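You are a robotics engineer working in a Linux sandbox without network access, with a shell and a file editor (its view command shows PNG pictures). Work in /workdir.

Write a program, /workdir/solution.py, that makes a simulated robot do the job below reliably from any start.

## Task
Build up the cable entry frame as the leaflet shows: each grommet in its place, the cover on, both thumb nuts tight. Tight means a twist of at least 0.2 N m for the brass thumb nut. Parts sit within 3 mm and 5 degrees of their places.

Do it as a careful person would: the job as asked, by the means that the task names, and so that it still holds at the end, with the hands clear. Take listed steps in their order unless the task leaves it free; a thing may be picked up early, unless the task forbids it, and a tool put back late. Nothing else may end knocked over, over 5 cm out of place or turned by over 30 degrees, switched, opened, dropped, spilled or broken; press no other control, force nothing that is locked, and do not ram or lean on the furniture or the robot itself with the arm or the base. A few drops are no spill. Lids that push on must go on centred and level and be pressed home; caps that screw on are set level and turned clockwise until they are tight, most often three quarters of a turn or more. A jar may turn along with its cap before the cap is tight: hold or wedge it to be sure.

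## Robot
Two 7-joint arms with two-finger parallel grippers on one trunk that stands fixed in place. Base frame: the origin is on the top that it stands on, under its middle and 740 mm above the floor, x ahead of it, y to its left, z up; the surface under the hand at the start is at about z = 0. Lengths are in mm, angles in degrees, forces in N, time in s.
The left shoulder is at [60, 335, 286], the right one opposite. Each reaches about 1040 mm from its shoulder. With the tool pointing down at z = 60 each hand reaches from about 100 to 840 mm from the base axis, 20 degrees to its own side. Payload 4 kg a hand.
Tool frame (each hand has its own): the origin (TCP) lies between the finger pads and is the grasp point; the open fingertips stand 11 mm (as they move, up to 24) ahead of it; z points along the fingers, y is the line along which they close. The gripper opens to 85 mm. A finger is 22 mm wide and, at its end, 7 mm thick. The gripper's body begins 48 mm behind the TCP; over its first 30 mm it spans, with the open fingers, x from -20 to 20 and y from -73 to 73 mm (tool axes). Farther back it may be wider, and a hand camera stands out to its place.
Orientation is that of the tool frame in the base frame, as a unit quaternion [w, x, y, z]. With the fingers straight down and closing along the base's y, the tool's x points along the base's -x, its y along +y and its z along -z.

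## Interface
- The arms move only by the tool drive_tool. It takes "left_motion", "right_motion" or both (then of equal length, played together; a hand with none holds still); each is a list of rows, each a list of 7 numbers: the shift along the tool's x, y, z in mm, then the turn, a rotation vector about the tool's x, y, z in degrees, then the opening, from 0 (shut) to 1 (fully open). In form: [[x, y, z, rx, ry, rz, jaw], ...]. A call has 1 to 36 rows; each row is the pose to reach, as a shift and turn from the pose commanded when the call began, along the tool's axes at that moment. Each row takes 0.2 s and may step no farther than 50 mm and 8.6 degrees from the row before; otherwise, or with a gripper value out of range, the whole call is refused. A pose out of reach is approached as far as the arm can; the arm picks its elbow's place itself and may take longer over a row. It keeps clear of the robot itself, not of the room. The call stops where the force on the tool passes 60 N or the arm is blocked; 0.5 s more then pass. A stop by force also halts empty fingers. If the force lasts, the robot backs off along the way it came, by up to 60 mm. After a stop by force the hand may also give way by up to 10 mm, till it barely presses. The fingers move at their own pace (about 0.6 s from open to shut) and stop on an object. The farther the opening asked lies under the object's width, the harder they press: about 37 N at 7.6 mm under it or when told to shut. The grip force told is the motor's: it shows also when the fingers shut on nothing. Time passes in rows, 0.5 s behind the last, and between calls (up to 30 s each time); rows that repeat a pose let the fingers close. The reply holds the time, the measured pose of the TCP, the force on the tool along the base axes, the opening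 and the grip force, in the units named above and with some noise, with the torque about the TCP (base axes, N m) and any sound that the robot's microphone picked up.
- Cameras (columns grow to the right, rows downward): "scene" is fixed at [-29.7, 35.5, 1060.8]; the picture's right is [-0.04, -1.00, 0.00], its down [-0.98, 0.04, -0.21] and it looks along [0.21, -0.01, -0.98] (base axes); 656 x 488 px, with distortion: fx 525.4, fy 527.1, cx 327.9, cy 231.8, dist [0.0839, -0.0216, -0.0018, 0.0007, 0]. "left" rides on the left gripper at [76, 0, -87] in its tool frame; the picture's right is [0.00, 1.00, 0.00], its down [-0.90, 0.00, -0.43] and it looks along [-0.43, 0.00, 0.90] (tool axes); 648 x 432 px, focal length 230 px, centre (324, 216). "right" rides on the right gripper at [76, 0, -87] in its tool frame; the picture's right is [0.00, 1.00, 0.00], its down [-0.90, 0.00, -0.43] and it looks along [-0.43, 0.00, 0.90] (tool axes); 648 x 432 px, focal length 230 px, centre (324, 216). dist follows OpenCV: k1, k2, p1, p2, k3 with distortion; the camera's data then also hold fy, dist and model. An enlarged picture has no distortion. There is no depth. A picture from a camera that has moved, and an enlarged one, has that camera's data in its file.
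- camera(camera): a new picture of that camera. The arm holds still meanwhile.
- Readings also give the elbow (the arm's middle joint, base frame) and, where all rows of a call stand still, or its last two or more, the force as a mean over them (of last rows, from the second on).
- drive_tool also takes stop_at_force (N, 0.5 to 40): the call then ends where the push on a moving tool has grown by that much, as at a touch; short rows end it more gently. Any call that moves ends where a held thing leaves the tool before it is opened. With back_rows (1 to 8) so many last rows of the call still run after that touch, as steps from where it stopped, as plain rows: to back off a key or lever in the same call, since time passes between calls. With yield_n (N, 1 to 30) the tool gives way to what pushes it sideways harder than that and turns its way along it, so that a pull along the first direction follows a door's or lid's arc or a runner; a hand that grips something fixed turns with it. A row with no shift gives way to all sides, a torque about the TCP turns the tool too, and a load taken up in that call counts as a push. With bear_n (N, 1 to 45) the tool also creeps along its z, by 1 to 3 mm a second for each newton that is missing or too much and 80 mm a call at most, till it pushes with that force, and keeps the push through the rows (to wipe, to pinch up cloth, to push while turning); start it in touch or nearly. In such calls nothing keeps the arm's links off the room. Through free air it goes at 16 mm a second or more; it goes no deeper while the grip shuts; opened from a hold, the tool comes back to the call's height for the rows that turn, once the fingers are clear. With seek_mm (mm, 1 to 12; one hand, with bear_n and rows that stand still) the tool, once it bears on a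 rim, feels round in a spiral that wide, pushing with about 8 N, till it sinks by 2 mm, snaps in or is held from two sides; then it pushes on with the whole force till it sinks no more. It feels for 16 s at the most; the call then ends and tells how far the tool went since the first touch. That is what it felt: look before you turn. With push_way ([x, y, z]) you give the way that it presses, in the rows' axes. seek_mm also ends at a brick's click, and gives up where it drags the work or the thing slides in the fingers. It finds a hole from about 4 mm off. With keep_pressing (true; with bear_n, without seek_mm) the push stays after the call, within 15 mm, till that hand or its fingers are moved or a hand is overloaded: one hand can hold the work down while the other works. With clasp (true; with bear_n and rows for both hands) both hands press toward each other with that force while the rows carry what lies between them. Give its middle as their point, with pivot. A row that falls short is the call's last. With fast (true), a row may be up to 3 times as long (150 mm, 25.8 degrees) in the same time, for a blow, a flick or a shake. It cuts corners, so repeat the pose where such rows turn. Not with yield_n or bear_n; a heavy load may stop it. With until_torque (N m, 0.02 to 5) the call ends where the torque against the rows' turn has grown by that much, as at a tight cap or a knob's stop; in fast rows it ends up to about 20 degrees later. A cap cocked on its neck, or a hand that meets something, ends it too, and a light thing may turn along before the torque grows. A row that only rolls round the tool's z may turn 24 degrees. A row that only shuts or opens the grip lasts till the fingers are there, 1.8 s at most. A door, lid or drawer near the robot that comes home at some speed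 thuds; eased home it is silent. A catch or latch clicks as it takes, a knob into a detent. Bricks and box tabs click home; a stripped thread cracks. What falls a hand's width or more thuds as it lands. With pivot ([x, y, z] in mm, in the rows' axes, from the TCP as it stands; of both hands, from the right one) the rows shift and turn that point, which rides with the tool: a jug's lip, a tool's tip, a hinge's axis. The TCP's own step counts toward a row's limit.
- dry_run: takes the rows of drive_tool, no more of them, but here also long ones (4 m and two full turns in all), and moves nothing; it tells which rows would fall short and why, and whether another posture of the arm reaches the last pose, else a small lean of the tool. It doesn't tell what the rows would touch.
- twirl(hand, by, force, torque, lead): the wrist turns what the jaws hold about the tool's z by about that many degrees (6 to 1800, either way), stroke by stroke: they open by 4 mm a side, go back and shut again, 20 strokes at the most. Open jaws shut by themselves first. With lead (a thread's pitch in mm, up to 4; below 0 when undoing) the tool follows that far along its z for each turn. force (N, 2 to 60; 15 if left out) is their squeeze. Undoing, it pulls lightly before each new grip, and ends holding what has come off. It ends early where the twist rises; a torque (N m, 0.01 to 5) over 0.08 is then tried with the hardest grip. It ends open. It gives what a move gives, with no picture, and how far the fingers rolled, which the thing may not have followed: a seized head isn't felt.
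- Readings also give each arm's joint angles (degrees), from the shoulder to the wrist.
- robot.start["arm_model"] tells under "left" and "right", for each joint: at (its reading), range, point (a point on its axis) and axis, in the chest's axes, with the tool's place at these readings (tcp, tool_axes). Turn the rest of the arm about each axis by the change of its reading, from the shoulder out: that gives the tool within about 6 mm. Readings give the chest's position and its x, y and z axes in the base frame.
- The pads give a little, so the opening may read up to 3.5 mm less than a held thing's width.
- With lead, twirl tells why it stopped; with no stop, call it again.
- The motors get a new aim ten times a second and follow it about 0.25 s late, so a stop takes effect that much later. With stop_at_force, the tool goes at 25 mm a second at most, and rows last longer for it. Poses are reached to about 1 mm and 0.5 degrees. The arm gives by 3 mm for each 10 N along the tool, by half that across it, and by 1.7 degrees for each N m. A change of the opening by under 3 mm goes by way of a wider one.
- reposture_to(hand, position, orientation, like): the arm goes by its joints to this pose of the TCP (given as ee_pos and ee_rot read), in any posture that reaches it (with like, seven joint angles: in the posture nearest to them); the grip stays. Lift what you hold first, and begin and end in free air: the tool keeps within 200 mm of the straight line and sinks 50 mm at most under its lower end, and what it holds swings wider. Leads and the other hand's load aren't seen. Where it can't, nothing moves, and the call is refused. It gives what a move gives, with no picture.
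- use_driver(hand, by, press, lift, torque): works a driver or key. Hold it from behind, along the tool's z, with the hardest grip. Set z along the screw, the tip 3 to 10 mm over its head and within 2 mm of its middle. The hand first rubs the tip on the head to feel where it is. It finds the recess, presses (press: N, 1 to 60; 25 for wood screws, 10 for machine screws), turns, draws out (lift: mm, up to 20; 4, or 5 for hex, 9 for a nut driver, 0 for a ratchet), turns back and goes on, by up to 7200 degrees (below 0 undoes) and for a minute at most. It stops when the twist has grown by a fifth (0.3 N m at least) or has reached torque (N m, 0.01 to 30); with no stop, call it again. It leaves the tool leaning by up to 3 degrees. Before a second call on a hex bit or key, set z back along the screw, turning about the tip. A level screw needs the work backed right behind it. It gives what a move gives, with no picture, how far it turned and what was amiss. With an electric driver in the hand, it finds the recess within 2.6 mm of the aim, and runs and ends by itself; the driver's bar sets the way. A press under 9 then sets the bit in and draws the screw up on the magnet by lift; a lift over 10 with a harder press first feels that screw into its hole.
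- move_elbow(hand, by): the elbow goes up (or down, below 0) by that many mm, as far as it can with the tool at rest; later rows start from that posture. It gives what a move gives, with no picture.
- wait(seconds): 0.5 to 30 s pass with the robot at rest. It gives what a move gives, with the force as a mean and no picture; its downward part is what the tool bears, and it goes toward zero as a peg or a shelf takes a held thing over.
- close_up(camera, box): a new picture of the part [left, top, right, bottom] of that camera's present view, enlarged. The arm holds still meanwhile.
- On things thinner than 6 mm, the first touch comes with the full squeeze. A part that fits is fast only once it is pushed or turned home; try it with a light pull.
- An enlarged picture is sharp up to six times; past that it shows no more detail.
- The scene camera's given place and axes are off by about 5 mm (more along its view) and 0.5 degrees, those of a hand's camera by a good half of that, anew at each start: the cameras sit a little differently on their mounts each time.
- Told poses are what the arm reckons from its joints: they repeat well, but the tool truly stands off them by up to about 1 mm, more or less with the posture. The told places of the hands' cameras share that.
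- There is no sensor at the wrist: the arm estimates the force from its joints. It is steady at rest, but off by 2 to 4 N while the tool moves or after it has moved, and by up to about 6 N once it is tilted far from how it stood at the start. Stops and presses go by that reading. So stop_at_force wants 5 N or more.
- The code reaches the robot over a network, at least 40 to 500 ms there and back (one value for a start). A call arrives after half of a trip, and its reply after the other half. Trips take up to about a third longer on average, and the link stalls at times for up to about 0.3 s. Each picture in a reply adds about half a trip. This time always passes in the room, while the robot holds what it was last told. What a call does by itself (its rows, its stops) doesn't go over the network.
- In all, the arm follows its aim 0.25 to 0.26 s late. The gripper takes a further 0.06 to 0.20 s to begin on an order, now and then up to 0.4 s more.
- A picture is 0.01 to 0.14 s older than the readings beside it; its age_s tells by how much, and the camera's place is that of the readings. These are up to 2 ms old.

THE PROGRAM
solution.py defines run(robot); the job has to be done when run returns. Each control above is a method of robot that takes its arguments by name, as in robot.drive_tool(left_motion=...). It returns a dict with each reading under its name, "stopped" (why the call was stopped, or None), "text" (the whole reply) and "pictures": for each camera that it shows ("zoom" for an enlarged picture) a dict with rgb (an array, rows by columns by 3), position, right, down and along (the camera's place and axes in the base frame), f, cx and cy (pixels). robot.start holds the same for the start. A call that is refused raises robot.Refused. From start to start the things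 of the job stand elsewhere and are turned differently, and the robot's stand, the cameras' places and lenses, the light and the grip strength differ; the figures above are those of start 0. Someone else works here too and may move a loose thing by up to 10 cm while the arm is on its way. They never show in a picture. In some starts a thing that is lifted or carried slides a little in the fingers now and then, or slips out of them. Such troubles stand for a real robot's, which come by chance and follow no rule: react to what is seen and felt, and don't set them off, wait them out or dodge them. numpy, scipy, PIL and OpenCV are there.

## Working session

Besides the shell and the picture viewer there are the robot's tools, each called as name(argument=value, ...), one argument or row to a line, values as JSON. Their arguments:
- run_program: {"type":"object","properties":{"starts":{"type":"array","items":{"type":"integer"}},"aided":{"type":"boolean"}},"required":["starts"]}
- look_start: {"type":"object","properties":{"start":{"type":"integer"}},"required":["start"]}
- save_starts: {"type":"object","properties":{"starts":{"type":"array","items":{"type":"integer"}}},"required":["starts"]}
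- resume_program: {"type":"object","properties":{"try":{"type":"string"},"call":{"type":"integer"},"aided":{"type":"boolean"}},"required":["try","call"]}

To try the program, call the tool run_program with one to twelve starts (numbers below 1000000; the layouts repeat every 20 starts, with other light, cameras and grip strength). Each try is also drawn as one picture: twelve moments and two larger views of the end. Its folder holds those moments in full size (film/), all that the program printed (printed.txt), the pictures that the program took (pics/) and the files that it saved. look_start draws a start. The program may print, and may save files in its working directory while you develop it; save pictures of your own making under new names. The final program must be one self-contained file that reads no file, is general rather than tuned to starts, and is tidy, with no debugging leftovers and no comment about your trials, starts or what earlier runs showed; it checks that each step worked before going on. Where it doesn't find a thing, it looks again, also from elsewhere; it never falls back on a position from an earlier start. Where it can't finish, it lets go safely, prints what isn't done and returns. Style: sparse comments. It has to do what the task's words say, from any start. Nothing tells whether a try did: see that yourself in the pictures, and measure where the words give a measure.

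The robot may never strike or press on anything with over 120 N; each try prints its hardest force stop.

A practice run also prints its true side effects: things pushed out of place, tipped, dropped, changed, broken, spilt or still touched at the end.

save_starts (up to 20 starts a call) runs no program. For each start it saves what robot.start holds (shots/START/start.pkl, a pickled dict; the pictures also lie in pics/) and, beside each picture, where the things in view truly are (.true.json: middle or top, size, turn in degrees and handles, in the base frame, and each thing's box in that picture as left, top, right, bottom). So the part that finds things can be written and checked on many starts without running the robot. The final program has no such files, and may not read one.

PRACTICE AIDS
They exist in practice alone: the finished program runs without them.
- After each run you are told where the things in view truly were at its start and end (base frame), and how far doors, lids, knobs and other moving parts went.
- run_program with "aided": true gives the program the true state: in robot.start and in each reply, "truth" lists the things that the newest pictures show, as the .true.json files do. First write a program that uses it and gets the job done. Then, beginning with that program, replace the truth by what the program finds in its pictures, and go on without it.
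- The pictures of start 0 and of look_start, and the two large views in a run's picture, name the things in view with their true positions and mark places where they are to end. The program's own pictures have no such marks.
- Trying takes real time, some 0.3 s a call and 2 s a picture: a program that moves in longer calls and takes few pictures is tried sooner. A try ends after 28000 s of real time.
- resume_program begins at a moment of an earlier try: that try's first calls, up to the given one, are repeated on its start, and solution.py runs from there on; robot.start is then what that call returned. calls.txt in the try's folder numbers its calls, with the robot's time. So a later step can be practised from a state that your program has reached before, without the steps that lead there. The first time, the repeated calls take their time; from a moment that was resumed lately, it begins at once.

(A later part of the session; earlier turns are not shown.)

```bash
cd /workdir && ls -la . src dev tmp | head -120 && wc -l src/*.py
```

```text
.:
total 64
drwxr-xr-x  9 agent agent  4096 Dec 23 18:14 .
drwxr-xr-x 22 root  root   4096 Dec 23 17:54 ..
drwxr-xr-x  2 agent agent  4096 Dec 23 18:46 dev
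drwxr-xr-x  2 agent agent  4096 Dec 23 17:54 pics
drwxr-xr-x 30 agent agent  4096 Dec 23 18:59 runs
drwxr-xr-x 22 agent agent  4096 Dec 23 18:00 shots
-rw-r--r--  1 agent agent 25206 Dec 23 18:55 solution.py
drwxr-xr-x  2 agent agent  4096 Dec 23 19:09 src
drwxr-xr-x  3 agent agent  4096 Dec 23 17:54 start0
drwxr-xr-x  2 agent agent  4096 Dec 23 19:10 tmp

dev:
total 36
drwxr-xr-x 2 agent agent 4096 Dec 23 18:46 .
drwxr-xr-x 9 agent agent 4096 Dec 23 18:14 ..
-rw-r--r-- 1 agent agent 2864 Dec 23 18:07 base0.py
-rw-r--r-- 1 agent agent  640 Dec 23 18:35 dbg.py
-rw-r--r-- 1 agent agent 1440 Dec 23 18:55 exp.py
-rw-r--r-- 1 agent agent 1432 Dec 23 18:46 exp2.py
-rw-r--r-- 1 agent agent 3701 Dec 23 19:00 lib.py
-rw-r--r-- 1 agent agent 1060 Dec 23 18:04 mont.py
-rw-r--r-- 1 agent agent  640 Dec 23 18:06 tri.py

src:
total 56
drwxr-xr-x 2 agent agent 4096 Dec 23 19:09 .
drwxr-xr-x 9 agent agent 4096 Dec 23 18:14 ..
-rw-r--r-- 1 agent agent  337 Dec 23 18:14 00_head.py
-rw-r--r-- 1 agent agent 6144 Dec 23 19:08 10_geom.py
-rw-r--r-- 1 agent agent 4225 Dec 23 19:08 20_parts.py
-rw-r--r-- 1 agent agent 9425 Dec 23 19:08 30_fit.py
-rw-r--r-- 1 agent agent 5162 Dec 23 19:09 35_find.py
-rw-r--r-- 1 agent agent 5769 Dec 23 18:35 40_arm.py

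tmp:
total 18324
drwxr-xr-x 2 agent agent    4096 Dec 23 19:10 .
drwxr-xr-x 9 agent agent    4096 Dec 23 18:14 ..
-rw-r--r-- 1 agent agent 1652287 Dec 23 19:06 a.png
-rw-r--r-- 1 agent agent 3105295 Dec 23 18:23 aleft.png
-rw-r--r-- 1 agent agent 1649886 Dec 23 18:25 b.png
-rw-r--r-- 1 agent agent 2310517 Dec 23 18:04 c.png
-rw-r--r-- 1 agent agent    3797 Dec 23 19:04 d1.py
-rw-r--r-- 1 agent agent    1589 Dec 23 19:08 d2.py
-rw-r--r-- 1 agent agent    1068 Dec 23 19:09 d3.py
-rw-r--r-- 1 agent agent     721 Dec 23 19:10 d4.py
-rw-r--r-- 1 agent agent    1564 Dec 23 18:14 f1.py
-rw-r--r-- 1 agent agent     766 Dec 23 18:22 f2.py
-rw-r--r-- 1 agent agent    3673 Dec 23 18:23 f3.py
-rw-r--r-- 1 agent agent    2460 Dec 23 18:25 f4.py
-rw-r--r-- 1 agent agent     386 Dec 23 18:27 f5.py
-rw-r--r-- 1 agent agent    1378 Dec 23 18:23 l.txt
-rw-r--r-- 1 agent agent     711 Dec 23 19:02 l1.py
-rw-r--r-- 1 agent agent     346 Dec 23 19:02 l2.py
-rw-r--r-- 1 agent agent 2908634 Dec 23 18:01 m0.png
-rw-r--r-- 1 agent agent 2709871 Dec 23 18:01 m1.png
-rw-r--r-- 1 agent agent 3007094 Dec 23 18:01 m2.png
-rw-r--r-- 1 agent agent  953925 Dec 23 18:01 m3.png
-rw-r--r-- 1 agent agent     200 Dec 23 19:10 o1.txt
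-rw-r--r-- 1 agent agent     208 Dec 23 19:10 o2.txt
-rw-r--r-- 1 agent agent    1180 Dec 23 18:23 r.txt
-rw-r--r-- 1 agent agent  179042 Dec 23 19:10 rec0.pk
-rw-r--r-- 1 agent agent  191034 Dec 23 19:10 rec10.pk
-rw-r--r-- 1 agent agent     815 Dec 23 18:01 truth.py
   13 src/00_head.py
  163 src/10_geom.py
   88 src/20_parts.py
  190 src/30_fit.py
   99 src/35_find.py
  127 src/40_arm.py
  680 total
```

```bash
cd /workdir && cat src/00_head.py src/10_geom.py src/20_parts.py
```

```text
"""Builds up the cable entry frame as its leaflet shows.

Lengths are in mm, angles in degrees; a pose is a 4 x 4 matrix in the base frame.
"""
import itertools
from dataclasses import dataclass, field
from functools import lru_cache

import cv2
import numpy as np
from scipy import ndimage
from scipy.spatial.transform import Rotation


# ---------------------------------------------------------------- poses and shapes

def pose(shift=(0, 0, 0), turn=(0, 0, 0)):
    T = np.eye(4)
    T[:3, :3] = Rotation.from_rotvec(np.asarray(turn, float), degrees=True).as_matrix()
    T[:3, 3] = shift
    return T


def at(x=0.0, y=0.0, z=0.0, yaw=0.0):
    return pose((x, y, z), (0, 0, yaw))


def inv(T):
    return np.linalg.inv(T)


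def apply(T, points):
    return np.asarray(points, float) @ T[:3, :3].T + T[:3, 3]


def turn_of(T):
    return Rotation.from_matrix(T[:3, :3]).as_rotvec(degrees=True)


def yaw_of(T):
    return np.degrees(np.arctan2(T[1, 0], T[0, 0]))


def tilt_of(T):
    return np.degrees(np.arccos(min(1.0, abs(T[2, 2]))))


def norm(v):
    return np.linalg.norm(v, axis=-1)


def unit(v):
    return v / np.maximum(norm(v), 1e-9)[..., None]


def wrap(angle, period=360.0):
    return (angle + period / 2) % period - period / 2


class Solid:
    """A convex body through level rings of corners, lowest ring first."""

    def __init__(self, rings):
        v = np.asarray(rings, float)
        nxt = np.roll(v, -1, axis=1)
        sides = unit(np.cross(nxt[:-1] - v[:-1] + nxt[1:] - v[1:], v[1:] - v[:-1]))
        cap = np.tile([0.0, 0.0, 1.0], (1, v.shape[1], 1))
        below, above = np.concatenate([-cap, sides]), np.concatenate([sides, cap])
        level = np.stack([v, nxt, below, above], axis=2)
        upright = np.stack([v[:-1], v[1:], sides, np.roll(sides, 1, axis=1)], axis=2)
        self.edges = np.concatenate([level.reshape(-1, 4, 3), upright.reshape(-1, 4, 3)])
        self.corners = v.reshape(-1, 3)
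        normals = np.concatenate([sides.reshape(-1, 3), [[0, 0, -1], [0, 0, 1]]])
        self.normals = np.unique(normals.round(6), axis=0)
        self.offsets = (self.corners @ self.normals.T).max(axis=0)


def loft(*levels):
    """Levels are (z, x0, x1, y0, y1)."""
    rings = []
    for z, *span in sorted(levels):
        (x0, x1), (y0, y1) = sorted(span[:2]), sorted(span[2:])
        rings.append([(x0, y0, z), (x1, y0, z), (x1, y1, z), (x0, y1, z)])
    return Solid(rings)


def box(x0, x1, y0, y1, z0, z1):
    return loft((z0, x0, x1, y0, y1), (z1, x0, x1, y0, y1))


def lathe(x, *levels, sides=24):
    """Levels are (z, radius)."""
    a = np.arange(sides) * 2 * np.pi / sides
    return Solid([np.c_[x + r * np.cos(a), r * np.sin(a), np.full(sides, z)] for z, r in levels])


class Shape:
    """Convex solids with points along their edges.

    Marks are drawn lines (ends, face normal); plain solids have no edges to look for.
    """

    def __init__(self, solids, marks=(), step=1.5, plain=()):
        bodies = [*solids, *plain]
        self.corners, self.normals, self.offsets = (np.concatenate([getattr(s, key) for s in bodies])
                                                    for key in ("corners", "normals", "offsets"))
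        self.first = np.cumsum([0] + [len(s.offsets) for s in bodies[:-1]])
        self.low, self.high = self.corners.min(axis=0), self.corners.max(axis=0)
        drawn = np.reshape([(a, b, n, n) for a, b, n in marks], (-1, 4, 3))
        edges = np.concatenate([s.edges for s in solids] + [drawn])
        counts = np.maximum(1, np.round(norm(edges[:, 1] - edges[:, 0]) / step)).astype(int)
        index = np.repeat(np.arange(len(counts)), counts)
        share = np.concatenate([(np.arange(n) + 0.5) / n for n in counts])
        a, b, n1, n2 = edges[index].transpose(1, 0, 2)
        self.points, self.tangents, self.faces = a + (b - a) * share[:, None], unit(b - a), (n1, n2)
        is_mark = index >= len(counts) - len(drawn)
        self.crease = ((n1 * n2).sum(axis=1) < 0.88) | is_mark
        beside = [self.distance(self.points + 0.1 * d) < 0 for d in (n1 - n2, n2 - n1, n1 + n2)]
        self.real = is_mark | ~(beside[0] | beside[1]) | (beside[2] & (beside[0] != beside[1]))
        self.skin = np.concatenate([self.corners, self.points[::max(1, round(4 / step))]])

    def distance(self, points):
        return np.maximum.reduceat(points @ self.normals.T - self.offsets, self.first, axis=-1).min(axis=-1)

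    def gap(self, points, most):
        """The least distance of the points from the shape, if it is under most."""
        near = points[((points > self.low - most) & (points < self.high + most)).all(axis=1)]
        return self.distance(near).min(initial=most)

    def hides(self, eye, points, skin=0.05):
        start = self.normals @ eye - self.offsets + skin
        rate = (points - eye) @ self.normals.T
        t = -start / np.where(np.abs(rate) < 1e-9, 1e-9, rate)
        enter = np.maximum.reduceat(np.where(rate <= -1e-9, t, 0), self.first, axis=1)
        leave = np.minimum.reduceat(np.where(rate > -1e-9, t, 1), self.first, axis=1)
        return (np.maximum(enter, 0) < np.minimum(leave, 1)).any(axis=1)

    def seen_from(self, eye):
        front = [((eye - self.points) * n).sum(axis=1) > 0 for n in self.faces]
        i = np.flatnonzero(self.real & ((front[0] != front[1]) | (front[0] & self.crease)))
        return i[~self.hides(eye, self.points[i])]


@dataclass(eq=False)
class Thing:
    shape: Shape
    pose: np.ndarray
    kind: str = ""

    @property
    def place(self):
        return self.pose[:3, 3]

    @property
    def corners(self):
        return apply(self.pose, self.shape.corners)

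    def to(self, T):
        return Thing(self.shape, T, self.kind)

    def gap(self, other, most=30.0):
        T = inv(self.pose) @ other.pose
        corners = apply(T, other.shape.corners)
        if (corners.min(axis=0) > self.shape.high + most).any() or (corners.max(axis=0) < self.shape.low - most).any():
            return most
        most = self.shape.gap(apply(T, other.shape.skin), most)
        return other.shape.gap(apply(inv(T), self.shape.skin), max(most, 0.0)) if most > 0 else most


def circle(centre, radius, axis, sides=16):
    axis = np.asarray(axis, float)
    u = np.roll(np.abs(axis), 1)
    a = np.arange(sides + 1) * 2 * np.pi / sides
    p = np.asarray(centre) + radius * (np.outer(np.cos(a), u) + np.outer(np.sin(a), np.cross(axis, u)))
    return [(p[k], p[k + 1], axis) for k in range(sides)]


# ---------------------------------------------------------------- what the things look like

PITCH, ROW, FLOOR, POST_TOP, STUD_X, STUD_TOP = 26.0, 23.0, 32.0, 78.5, 75.0, 98.8


def frame_shape():
    """The frame in its fixture: x along it, the orange mark at -x on the -y face."""
    def rib(x0, x1, cut0, cut1):
        return loft((FLOOR, x0, x1, -4, 4), (POST_TOP - 3, x0, x1, -4, 4),
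                    (POST_TOP, x0 + cut0, x1 - cut1, -2.2, 2.2))

    solids = [box(-85, 85, -10, 10, 20, FLOOR), rib(-65.5, -63, 0, 1.25), rib(63, 65.5, 1.25, 0)]
    solids += [rib(k * PITCH - 2, k * PITCH + 2, 1.25, 1.25) for k in (-1.5, -0.5, 0.5, 1.5)]
    fixture = [box(-114, 114, -34, 34, 0, 7), box(-85, 85, -9.9, 9.9, 7, 20)]
    for s in (-1, 1):
        solids.append(box(s * 65.5, s * 85, -10, 10, FLOOR, POST_TOP))
        solids.append(lathe(s * STUD_X, (POST_TOP, 2.9), (STUD_TOP - 1, 2.9), (STUD_TOP, 2.1), sides=16))
        fixture.append(box(s * 85.1, s * 100, -15, 15, 7, 31))
    return Shape(solids, plain=fixture)


def grommet_shape():
    def block(x, y0, y1, cut):
        return loft(*[(z, -x + 1.2 * k, x - 1.2 * k, y0 + cut * k, y1 - cut * k)
                      for z, k in ((-11.5, 1), (-10.3, 0), (10.3, 0), (11.5, 1))])

    return Shape([block(12.55, 4.4, 10, 1.2), block(12.55, -10, -4.4, 1.2), block(10.7, -7, 7, 0)], step=1.0)


FRAME = frame_shape()
GROMMET = grommet_shape()
COVER = Shape([box(-85, 85, -10, 10, -6.5, 6.5)],
              [m for x in (-STUD_X, STUD_X) for s in (-1, 1) for m in circle((x, 0, s * 6.5), 3.5, (0, 0, s))])
NUT = Shape([lathe(0, (-2.5, 12.5), (7.5, 12.5), sides=36), lathe(0, (-7.5, 8.25), (-2.5, 8.25))],
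            [m for s in (-1, 1) for m in circle((0, 0, s * 7.5), 3.25, (0, 0, s))], step=1.0)


TRAY = Shape([box(-85, 85, s * 67, s * 70, 0, 11) for s in (-1, 1)]
             + [box(s * 82, s * 85, -70, 70, 0, 11) for s in (-1, 1)], step=3.0, plain=[box(-82, 82, -67, 67, 0, 4)])
LEAFLET = Shape([loft((2, -210, 210, -95.5, 40), (265, -210, 210, 44.3, 48))], step=4.0,
                plain=[loft((0, -208, 208, 0, 96.5), (262, -208, 208, 44.3, 48))])
SHEET = pose((0, -96.5, 0), (62, 0, 0))
ARM_BASE = Shape([lathe(0, (0, 50), (340, 50), sides=12)], step=8.0)
TRUNK = Shape([lathe(0, (0, 68), (50, 68), sides=12), lathe(0, (50, 55), (400, 55), sides=12)], step=8.0)
WALL = Shape([box(0, 100, -900, 900, 0, 700)], step=50.0)

RESTS = {GROMMET: [(pose(), 180), (pose(turn=(90, 0, 0)), 180), (pose(turn=(0, 90, 0)), 180)],
         NUT: [(pose(), 0), (pose(turn=(180, 0, 0)), 0), (pose(turn=(90, 0, 0)), 360)],
         COVER: [(pose(), 180), (pose(turn=(90, 0, 0)), 180)]}


def tip_depth(opening):
    """How far the fingertips stand ahead of the TCP."""
    return np.sqrt(57.2 ** 2 - (opening / 2 - 5.45) ** 2) - 32.85


def pad_solids(opening):
    tip = tip_depth(opening)
    levels = [(tip - 37.35, 10.9)] + [(tip - 4.9 + 4.9 * np.sin(a), 6 + 4.9 * np.cos(a))
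                                      for a in np.linspace(0, np.pi / 2, 5)]
    return [loft(*[(z, -x, x, s * (opening / 2 + 0.1), s * (opening / 2 + 6.7)) for z, x in levels])
            for s in (-1, 1)]


def pads_shape(opening):
    tip, y = tip_depth(opening), opening / 2 + 1.6
    seams = [((10.9, s * y, tip - 37.35), (10.9, s * y, tip - 4.9), (1, 0, 0)) for s in (-1, 1)]
    backs = [box(-7.5, 7.5, s * (y + 5.2), s * (y + 12), tip - 45, tip - 7) for s in (-1, 1)]
    return Shape(pad_solids(opening), seams, step=1.0, plain=backs)


@lru_cache(None)
def hand_shape(opening):
    tip, y = tip_depth(opening), opening / 2
    solids = pad_solids(opening)
    for s in (-1, 1):
        solids.append(box(-8, 8, s * (y + 6), s * (y + 14), tip - 40, tip - 7))
        solids.append(loft((tip - 37.5, -13, 13, s * (y + 1), s * (y + 16)),
                           (tip - 49, -17, 17, s * (y + 0.5), s * (y + 35)), (-90, -20, 20, s * 5, s * 72)))
    solids += [box(-20, 20, -25, 25, -90, -50), lathe(0, (-200, 39), (-85, 39), sides=12),
               lathe(0, (-360, 52), (-200, 48), sides=12), box(-56, -30, -22, 22, -126, -82),
               box(38, 82, -50, 50, -185, -140)]
    return Shape(solids, step=6.0)


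LENS = Shape([box(38, 100, -20, 20, -130, -82)], step=6.0)
```

```bash
cd /workdir && cat src/30_fit.py src/35_find.py
```

```text
# ---------------------------------------------------------------- fitting shapes to pictures

class View:
    """A picture from a hand's camera, with the tool's pose and opening at that time."""

    def __init__(self, picture, tool, mount, opening):
        self.rgb = picture["rgb"]
        self.f = picture["f"]
        self.centre = np.array([picture["cx"], picture["cy"]]) - 0.5
        self.tool, self.mount, self.opening = tool, mount, opening
        self.tone = cv2.GaussianBlur(np.log(self.rgb.astype(np.float32) + 25), (0, 0), 0.8)

    @property
    def camera(self):
        return self.tool @ self.mount

    def pixels(self, local):
        return self.centre + self.f * local[..., :2] / np.maximum(local[..., 2:], 1.0)

    def project(self, points):
        return self.pixels(apply(inv(self.camera), points))

    def inside(self, uv, margin=2):
        size = np.array(self.rgb.shape[1::-1])
        return ((uv >= margin) & (uv <= size - 1 - margin)).all(axis=-1)

    def on_level(self, uv, z):
        uv = np.asarray(uv, float)
        ray = np.concatenate([(uv - self.centre) / self.f, np.ones(uv.shape[:-1] + (1,))], axis=-1)
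        ray, eye = ray @ self.camera[:3, :3].T, self.camera[:3, 3]
        return eye + ray * ((z - eye[2]) / np.minimum(ray[..., 2], -1e-6))[..., None]

    def free(self, points, screens=(), skin=-1.0):
        """Which of these points are in the picture and hidden by none of the screens."""
        ok = self.inside(self.project(points))
        for thing in screens:
            back = inv(thing.pose)
            ok[ok] = ~thing.shape.hides(apply(back, self.camera[:3, 3]), apply(back, points[ok]), skin)
        return ok

    def screens(self, things, points, margin=12.0):
        """Those of the things, and the hand, that may hide something near the points."""
        uv = self.project(points)
        edge = margin * self.f / norm(points - self.camera[:3, 3]).min()
        boxes = [(t, self.project(t.corners)) for t in [*things, self.hand()]]
        return [t for t, box in boxes
                if (box.max(axis=0) > uv.min(axis=0) - edge).all() and (box.min(axis=0) < uv.max(axis=0) + edge).all()]

    def hand(self):
        return Thing(hand_shape(round(self.opening * 2) / 2), self.tool)


def sample(image, uv):
    flat = np.asarray(uv, np.float32).reshape(-1, 2)
    rows = np.concatenate([flat, np.zeros((-len(flat) % 512, 2), np.float32)]).reshape(-1, 512, 2)
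    got = cv2.remap(image, rows, None, cv2.INTER_LINEAR, borderMode=cv2.BORDER_REPLICATE)
    return got.reshape((-1,) + image.shape[2:])[:len(flat)].reshape(np.shape(uv)[:-1] + image.shape[2:])


def outline(view, shape, local, screens):
    """The edge points of a shape, posed in the camera's frame, that the picture shows."""
    i = shape.seen_from(inv(local)[:3, 3])
    i = i[view.free(apply(view.camera @ local, shape.points[i]), screens)]
    p = apply(local, shape.points[i])
    uv = view.pixels(p)
    along = view.pixels(p + 0.1 * shape.tangents[i] @ local[:3, :3].T) - uv
    size = norm(along) / 0.1 * p[:, 2] / view.f
    keep = size > 0.2
    along = unit(along[keep])
    return i[keep], uv[keep], along[:, ::-1] * [-1, 1], np.minimum(size[keep], 1), view.f / p[keep, 2]


def nearest_edges(view, uv, normals, reach):
    """Offset (px) and strength of the picture's edge that best continues each model edge."""
    steps = np.arange(-np.ceil(reach) - 2, np.ceil(reach) + 3)
    line = uv[:, None] + steps[:, None] * normals[:, None]
    along = (normals[:, ::-1] * [1, -1])[:, None]
    tone = np.mean([sample(view.tone, line + k * along) for k in (-3, -1.5, 0, 1.5, 3)], axis=0)
    slope = norm(tone[:, 2:] - tone[:, :-2]) / 2
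    left, mid, right = slope[:, :-2], slope[:, 1:-1], slope[:, 2:]
    merit = np.sqrt(mid) * (mid >= left) * (mid >= right) * np.exp(-1.5 * (steps[2:-2] / reach) ** 2)
    best = np.arange(len(uv)), merit.argmax(axis=1)
    bend = np.minimum(left[best] - 2 * mid[best] + right[best], -1e-9)
    offset = steps[2:-2][best[1]] + np.clip((left[best] - right[best]) / (2 * bend), -0.5, 0.5)
    return offset, mid[best] * (merit[best] > 0)


def fit(terms, spread, reaches=(3, 2, 1.2, 0.7, 0.5, 0.4)):
    """Finds the numbers x, each about 0 +- spread, that lay model edges on the pictures' edges.

    terms(x) lists (view, shape, its pose in the camera's frame, screens).
    Returns x and the share of the model's edges that the pictures bear out.
    """
    spread = np.asarray(spread, float)
    x, support = np.zeros(len(spread)), 0.0
    for reach in reaches:
        found = []
        for view, shape, local, screens in terms(x):
            i, uv, normals, size, scale = outline(view, shape, local, screens)
            if len(i) == 0:
                found.append((shape.points[i], uv, normals, size, size, size + 1))
                continue
            offset, strength = nearest_edges(view, uv, normals, max(2.0, reach * np.median(scale)))
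            trust = np.clip((strength - 0.012) / 0.03, 0, 1)
            found.append((shape.points[i], uv + offset[:, None] * normals, normals, size, trust, scale))
        size, trust, scale = (np.concatenate([f[k] for f in found]) for k in (3, 4, 5))
        if len(size) < 8:
            return x, 0.0

        def misfit(y):
            return np.concatenate([((view.pixels(apply(local, f[0])) - f[1]) * f[2]).sum(axis=1)
                                   for (view, _, local, _), f in zip(terms(y), found)]) / scale

        error = misfit(x)
        slopes = np.stack([(misfit(x + 0.01 * e) - error) / 0.01 for e in np.eye(len(x))], axis=1)
        width, step = np.maximum(0.35 * reach, 0.6 / scale), np.zeros(len(x))
        for _ in range(5):
            weight = size * trust / (1 + ((error + slopes @ step) / width) ** 2) ** 2 / (3 * width) ** 2
            step = -np.linalg.solve(slopes.T @ (slopes * weight[:, None]) + np.diag(spread ** -2),
                                    slopes.T @ (weight * error) + x / spread ** 2)
        x = x + step
        close = np.abs(error + slopes @ step) < np.maximum(0.3, 1.0 / scale)
        support = (size * np.minimum(1, 3 * trust) * close).sum() / size.sum()
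    return x, support


@lru_cache(4)
def edge_maps(view, slack):
    """For eight directions, how strong an edge lies within slack px of each pixel."""
    dx, dy = (cv2.Sobel(view.tone, cv2.CV_32F, *d, scale=0.125) for d in ((1, 0), (0, 1)))
    xx, yy, xy = (dx * dx).sum(axis=2), (dy * dy).sum(axis=2), (dx * dy).sum(axis=2)
    direction = np.arctan2(2 * xy, xx - yy) / 2
    size = np.sqrt(xx + yy)
    floor = 1.5 * np.median(size)
    strength = np.maximum(size - floor, 0) / (size + floor + 0.02)
    disc = cv2.getStructuringElement(cv2.MORPH_ELLIPSE, (2 * int(slack) + 1,) * 2)
    maps = [cv2.dilate((strength * np.cos(direction - k * np.pi / 8) ** 12).astype(np.float32), disc)
            for k in range(8)]
    return np.stack([cv2.GaussianBlur(m, (0, 0), max(0.5, slack / 2)) for m in maps])


def search(view, shape, poses, shifts, slack, screens=(), keep=3):
    """The best (score, pose) pairs among the poses, each tried at all shifts; slack is in mm."""
    back = inv(view.camera)
    maps = edge_maps(view, round(2 * slack * view.f / max(40, (back @ poses[0])[2, 3])) / 2)
    limit = np.array(view.rgb.shape[1::-1]) - 1
    ranked = []
    for T in poses:
        i, _, normals, size, _ = outline(view, shape, back @ T, screens)
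        if len(i) < 20:
            continue
        few = slice(None, None, len(i) // 200 + 1)
        bins = np.round(np.arctan2(normals[few, 1], normals[few, 0]) * 8 / np.pi).astype(int) % 8
        uv = view.pixels(apply(back @ T, shape.points[i[few]]) + (shifts @ back[:3, :3].T)[:, None])
        uv = np.clip(np.round(uv), 0, limit).astype(int)
        score = maps[bins, uv[..., 1], uv[..., 0]] @ size[few] / size[few].sum()
        ranked.append((score.max(), pose(shifts[score.argmax()]) @ T))
    return sorted(ranked, key=lambda r: -r[0])[:keep]


def grid(x, y, z=0.0, step=1.0):
    axes = [np.arange(-int(r / step), int(r / step) + 1) * step for r in (x, y, z)]
    return np.stack(np.meshgrid(*axes), axis=-1).reshape(-1, 3)


def refine(views, shape, T, spread, screens=(), reaches=(2, 1.2, 0.7, 0.5, 0.4)):
    """Fits a shape near pose T; spread is that of its shift and turn along the base axes."""
    def moved(x):
        return pose(T[:3, 3] + x[:3], x[3:]) @ pose(-T[:3, 3]) @ T

    shown = [(v, inv(v.camera), v.screens(screens, apply(T, shape.corners))) for v in views]
    x, support = fit(lambda x: [(v, shape, back @ moved(x), near) for v, back, near in shown], spread, reaches)
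    return moved(x), support


def find_mount(views):
    """Where the camera truly sits on the hand, from pictures of the finger pads."""
    view, pads = views[0], [pads_shape(v.opening) for v in views]
    best = (view.mount, 0.0)
    for depth in range(-9, 10, 3):
        start = view.tool @ pose(depth * view.mount[:3, 2])
        across = grid(9, 9, step=0.75) @ view.camera[:3, :3].T
        for _, T in search(view, pads[0], [start], across, 0.6):
            rough = inv(T) @ view.camera
            x, support = fit(lambda x: [(v, s, inv(rough @ pose(x[:3], x[3:])), ()) for v, s in zip(views, pads)],
                             (3, 3, 3, 0.3, 0.3, 0.3), (1.5, 1, 0.6, 0.4, 0.3, 0.3))
            best = max(best, (rough @ pose(x[:3], x[3:]), support), key=lambda b: b[1])
    return best



# ---------------------------------------------------------------- finding things on the bench

CORNER, SPAN = np.array([-60.0, -740.0]), (840, 1480)


def from_above(view, image, z, step):
    """A picture laid on the level z, with columns along x and rows along y, and what of it is seen."""
    lens = np.array([[view.f, 0, view.centre[0]], [0, view.f, view.centre[1]], [0, 0, 1]])
    level = np.array([[step, 0, CORNER[0]], [0, step, CORNER[1]], [0, 0, z], [0, 0, 1]])
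    warp = dict(M=lens @ inv(view.camera)[:3] @ level, dsize=tuple(s // step for s in SPAN),
                flags=cv2.INTER_LINEAR | cv2.WARP_INVERSE_MAP)
    seen = cv2.warpPerspective(np.ones(image.shape[:2], np.uint8), **warp)
    return cv2.warpPerspective(image, borderMode=cv2.BORDER_REPLICATE, **warp), cv2.erode(seen, np.ones((5, 5))) > 0


def peaks(score, apart, least):
    """Cells and places of the local maxima in a map of 2 mm cells, highest first."""
    cells = np.argwhere((score == ndimage.maximum_filter(score, apart)) & (score > least))
    return [(tuple(c), CORNER + 2 * c[::-1]) for c in cells[np.argsort(-score[tuple(cells.T)])]]


def edge_field(views, z):
    """The edges on the level z, as the cosine and sine of their doubled direction."""
    total, count = 0, 0
    for view in views:
        tone, seen = from_above(view, view.tone, z, 1)
        dx, dy = (cv2.Sobel(tone, cv2.CV_32F, *d, scale=0.125) for d in ((1, 0), (0, 1)))
        doubled = np.dstack([(dy * dy - dx * dx).sum(axis=2), -2 * (dx * dy).sum(axis=2)])
        size = np.sqrt(norm(doubled))
        floor = 1.5 * np.median(size[seen])
        total += unit(doubled) * (seen * np.maximum(size - floor, 0) / (size + floor + 0.02))[..., None]
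        count += seen
    field = cv2.GaussianBlur((total / np.maximum(count, 1)[..., None]).astype(np.float32), (0, 0), 1.3)
    return cv2.split(field[::2, ::2])


def rectangle(length, width):
    corners = np.array([(-1, -1), (1, -1), (1, 1), (-1, 1)]) * (length / 2, width / 2)
    return [(a, b, 1) for a, b in zip(corners, np.roll(corners, -1, axis=0))]


def match_lines(field, lines, yaws, count):
    """The poses on the bench at which the lines (ends, weight) lie best on edges."""
    size = int(max(norm(np.array(line[:2])).max() for line in lines) / 2) + 2
    best, which = np.zeros_like(field[0]), np.zeros_like(field[0])
    for yaw in yaws:
        kernel = np.zeros((2, 2 * size + 1, 2 * size + 1), np.float32)
        for *ends, weight in lines:
            a, b = ends @ at(yaw=yaw)[:2, :2].T
            cells = np.round(np.linspace(a, b, int(2 * norm(b - a))) / 2).astype(int) + size
            doubled = 2 * np.arctan2(*(b - a)[::-1])
            for part, value in zip(kernel, (np.cos(doubled), np.sin(doubled))):
                np.add.at(part, (cells[:, 1], cells[:, 0]), weight * value)
        score = sum(cv2.filter2D(f, -1, k, borderType=cv2.BORDER_CONSTANT) for f, k in zip(field, kernel))
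        which[score > best] = yaw
        best = np.maximum(best, score)
    return [at(*place, 0, which[cell]) for cell, place in peaks(best, 15, 0)[:count]]


def spots(view):
    """Places where something of a part's size stands out from all that lies round it."""
    rgb, seen = from_above(view, cv2.GaussianBlur(view.rgb, (0, 0), 1.2), 12, 2)
    tone = np.log(cv2.medianBlur(rgb, 5).astype(np.float32) + 25)
    steps = [np.round([13 * np.cos(a), 13 * np.sin(a)]).astype(int) for a in np.arange(16) * np.pi / 8]
    unlike = np.sort([norm(np.roll(tone, s, (0, 1)) - tone) for s in steps], axis=0)[2:5].mean(axis=0)
    score = cv2.GaussianBlur(np.minimum(unlike, 0.3), (0, 0), 3.5) * cv2.erode(seen.astype(np.uint8), np.ones((9, 9)))
    return [np.r_[place, 12] for _, place in peaks(score, 9, 0.19)]


def resting(shape, turn):
    """The height of a shape's middle when it lies on a level in this orientation."""
    return -(shape.corners @ turn[2, :3]).min()


def recognise(view, shapes, spot, floor, screens, reach=12.0, tilt=3.0):
    """The (support, thing) that best explains what stands at a spot of the picture."""
    uv, found = view.project(spot), [(0.0, None)]
    near = view.screens(screens, spot[None], 45)
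    grain = max(0.7, 1.6 * norm(spot - view.camera[:3, 3]) / view.f)
    for shape in shapes:
        for turn, period in RESTS[shape]:
            place = view.on_level(uv, floor + resting(shape, turn))
            poses = [at(*place, yaw) @ turn for yaw in range(0, period or 1, 15)]
            for score, T in search(view, shape, poses, grid(reach, reach, step=1.25 * grain), grain, near, 2):
                found.append((score, Thing(shape, T)))
    best = (0.0, None)
    for _, thing in sorted(found[1:], key=lambda f: -f[0])[:4]:
        T, support = refine([view], thing.shape, thing.pose, (3, 3, 1, tilt, tilt, 8), near)
        best = max(best, (support, thing.to(T)), key=lambda b: b[0])
    return best


def top_tone(view, thing):
    """The middling tone of the face that a part turns up."""
    top = -resting(thing.shape, thing.pose) * -1
    points = thing.place + grid(7, 7, step=1.5) + [0, 0, top]
    return np.median(sample(view.tone, view.project(points)), axis=0)
```

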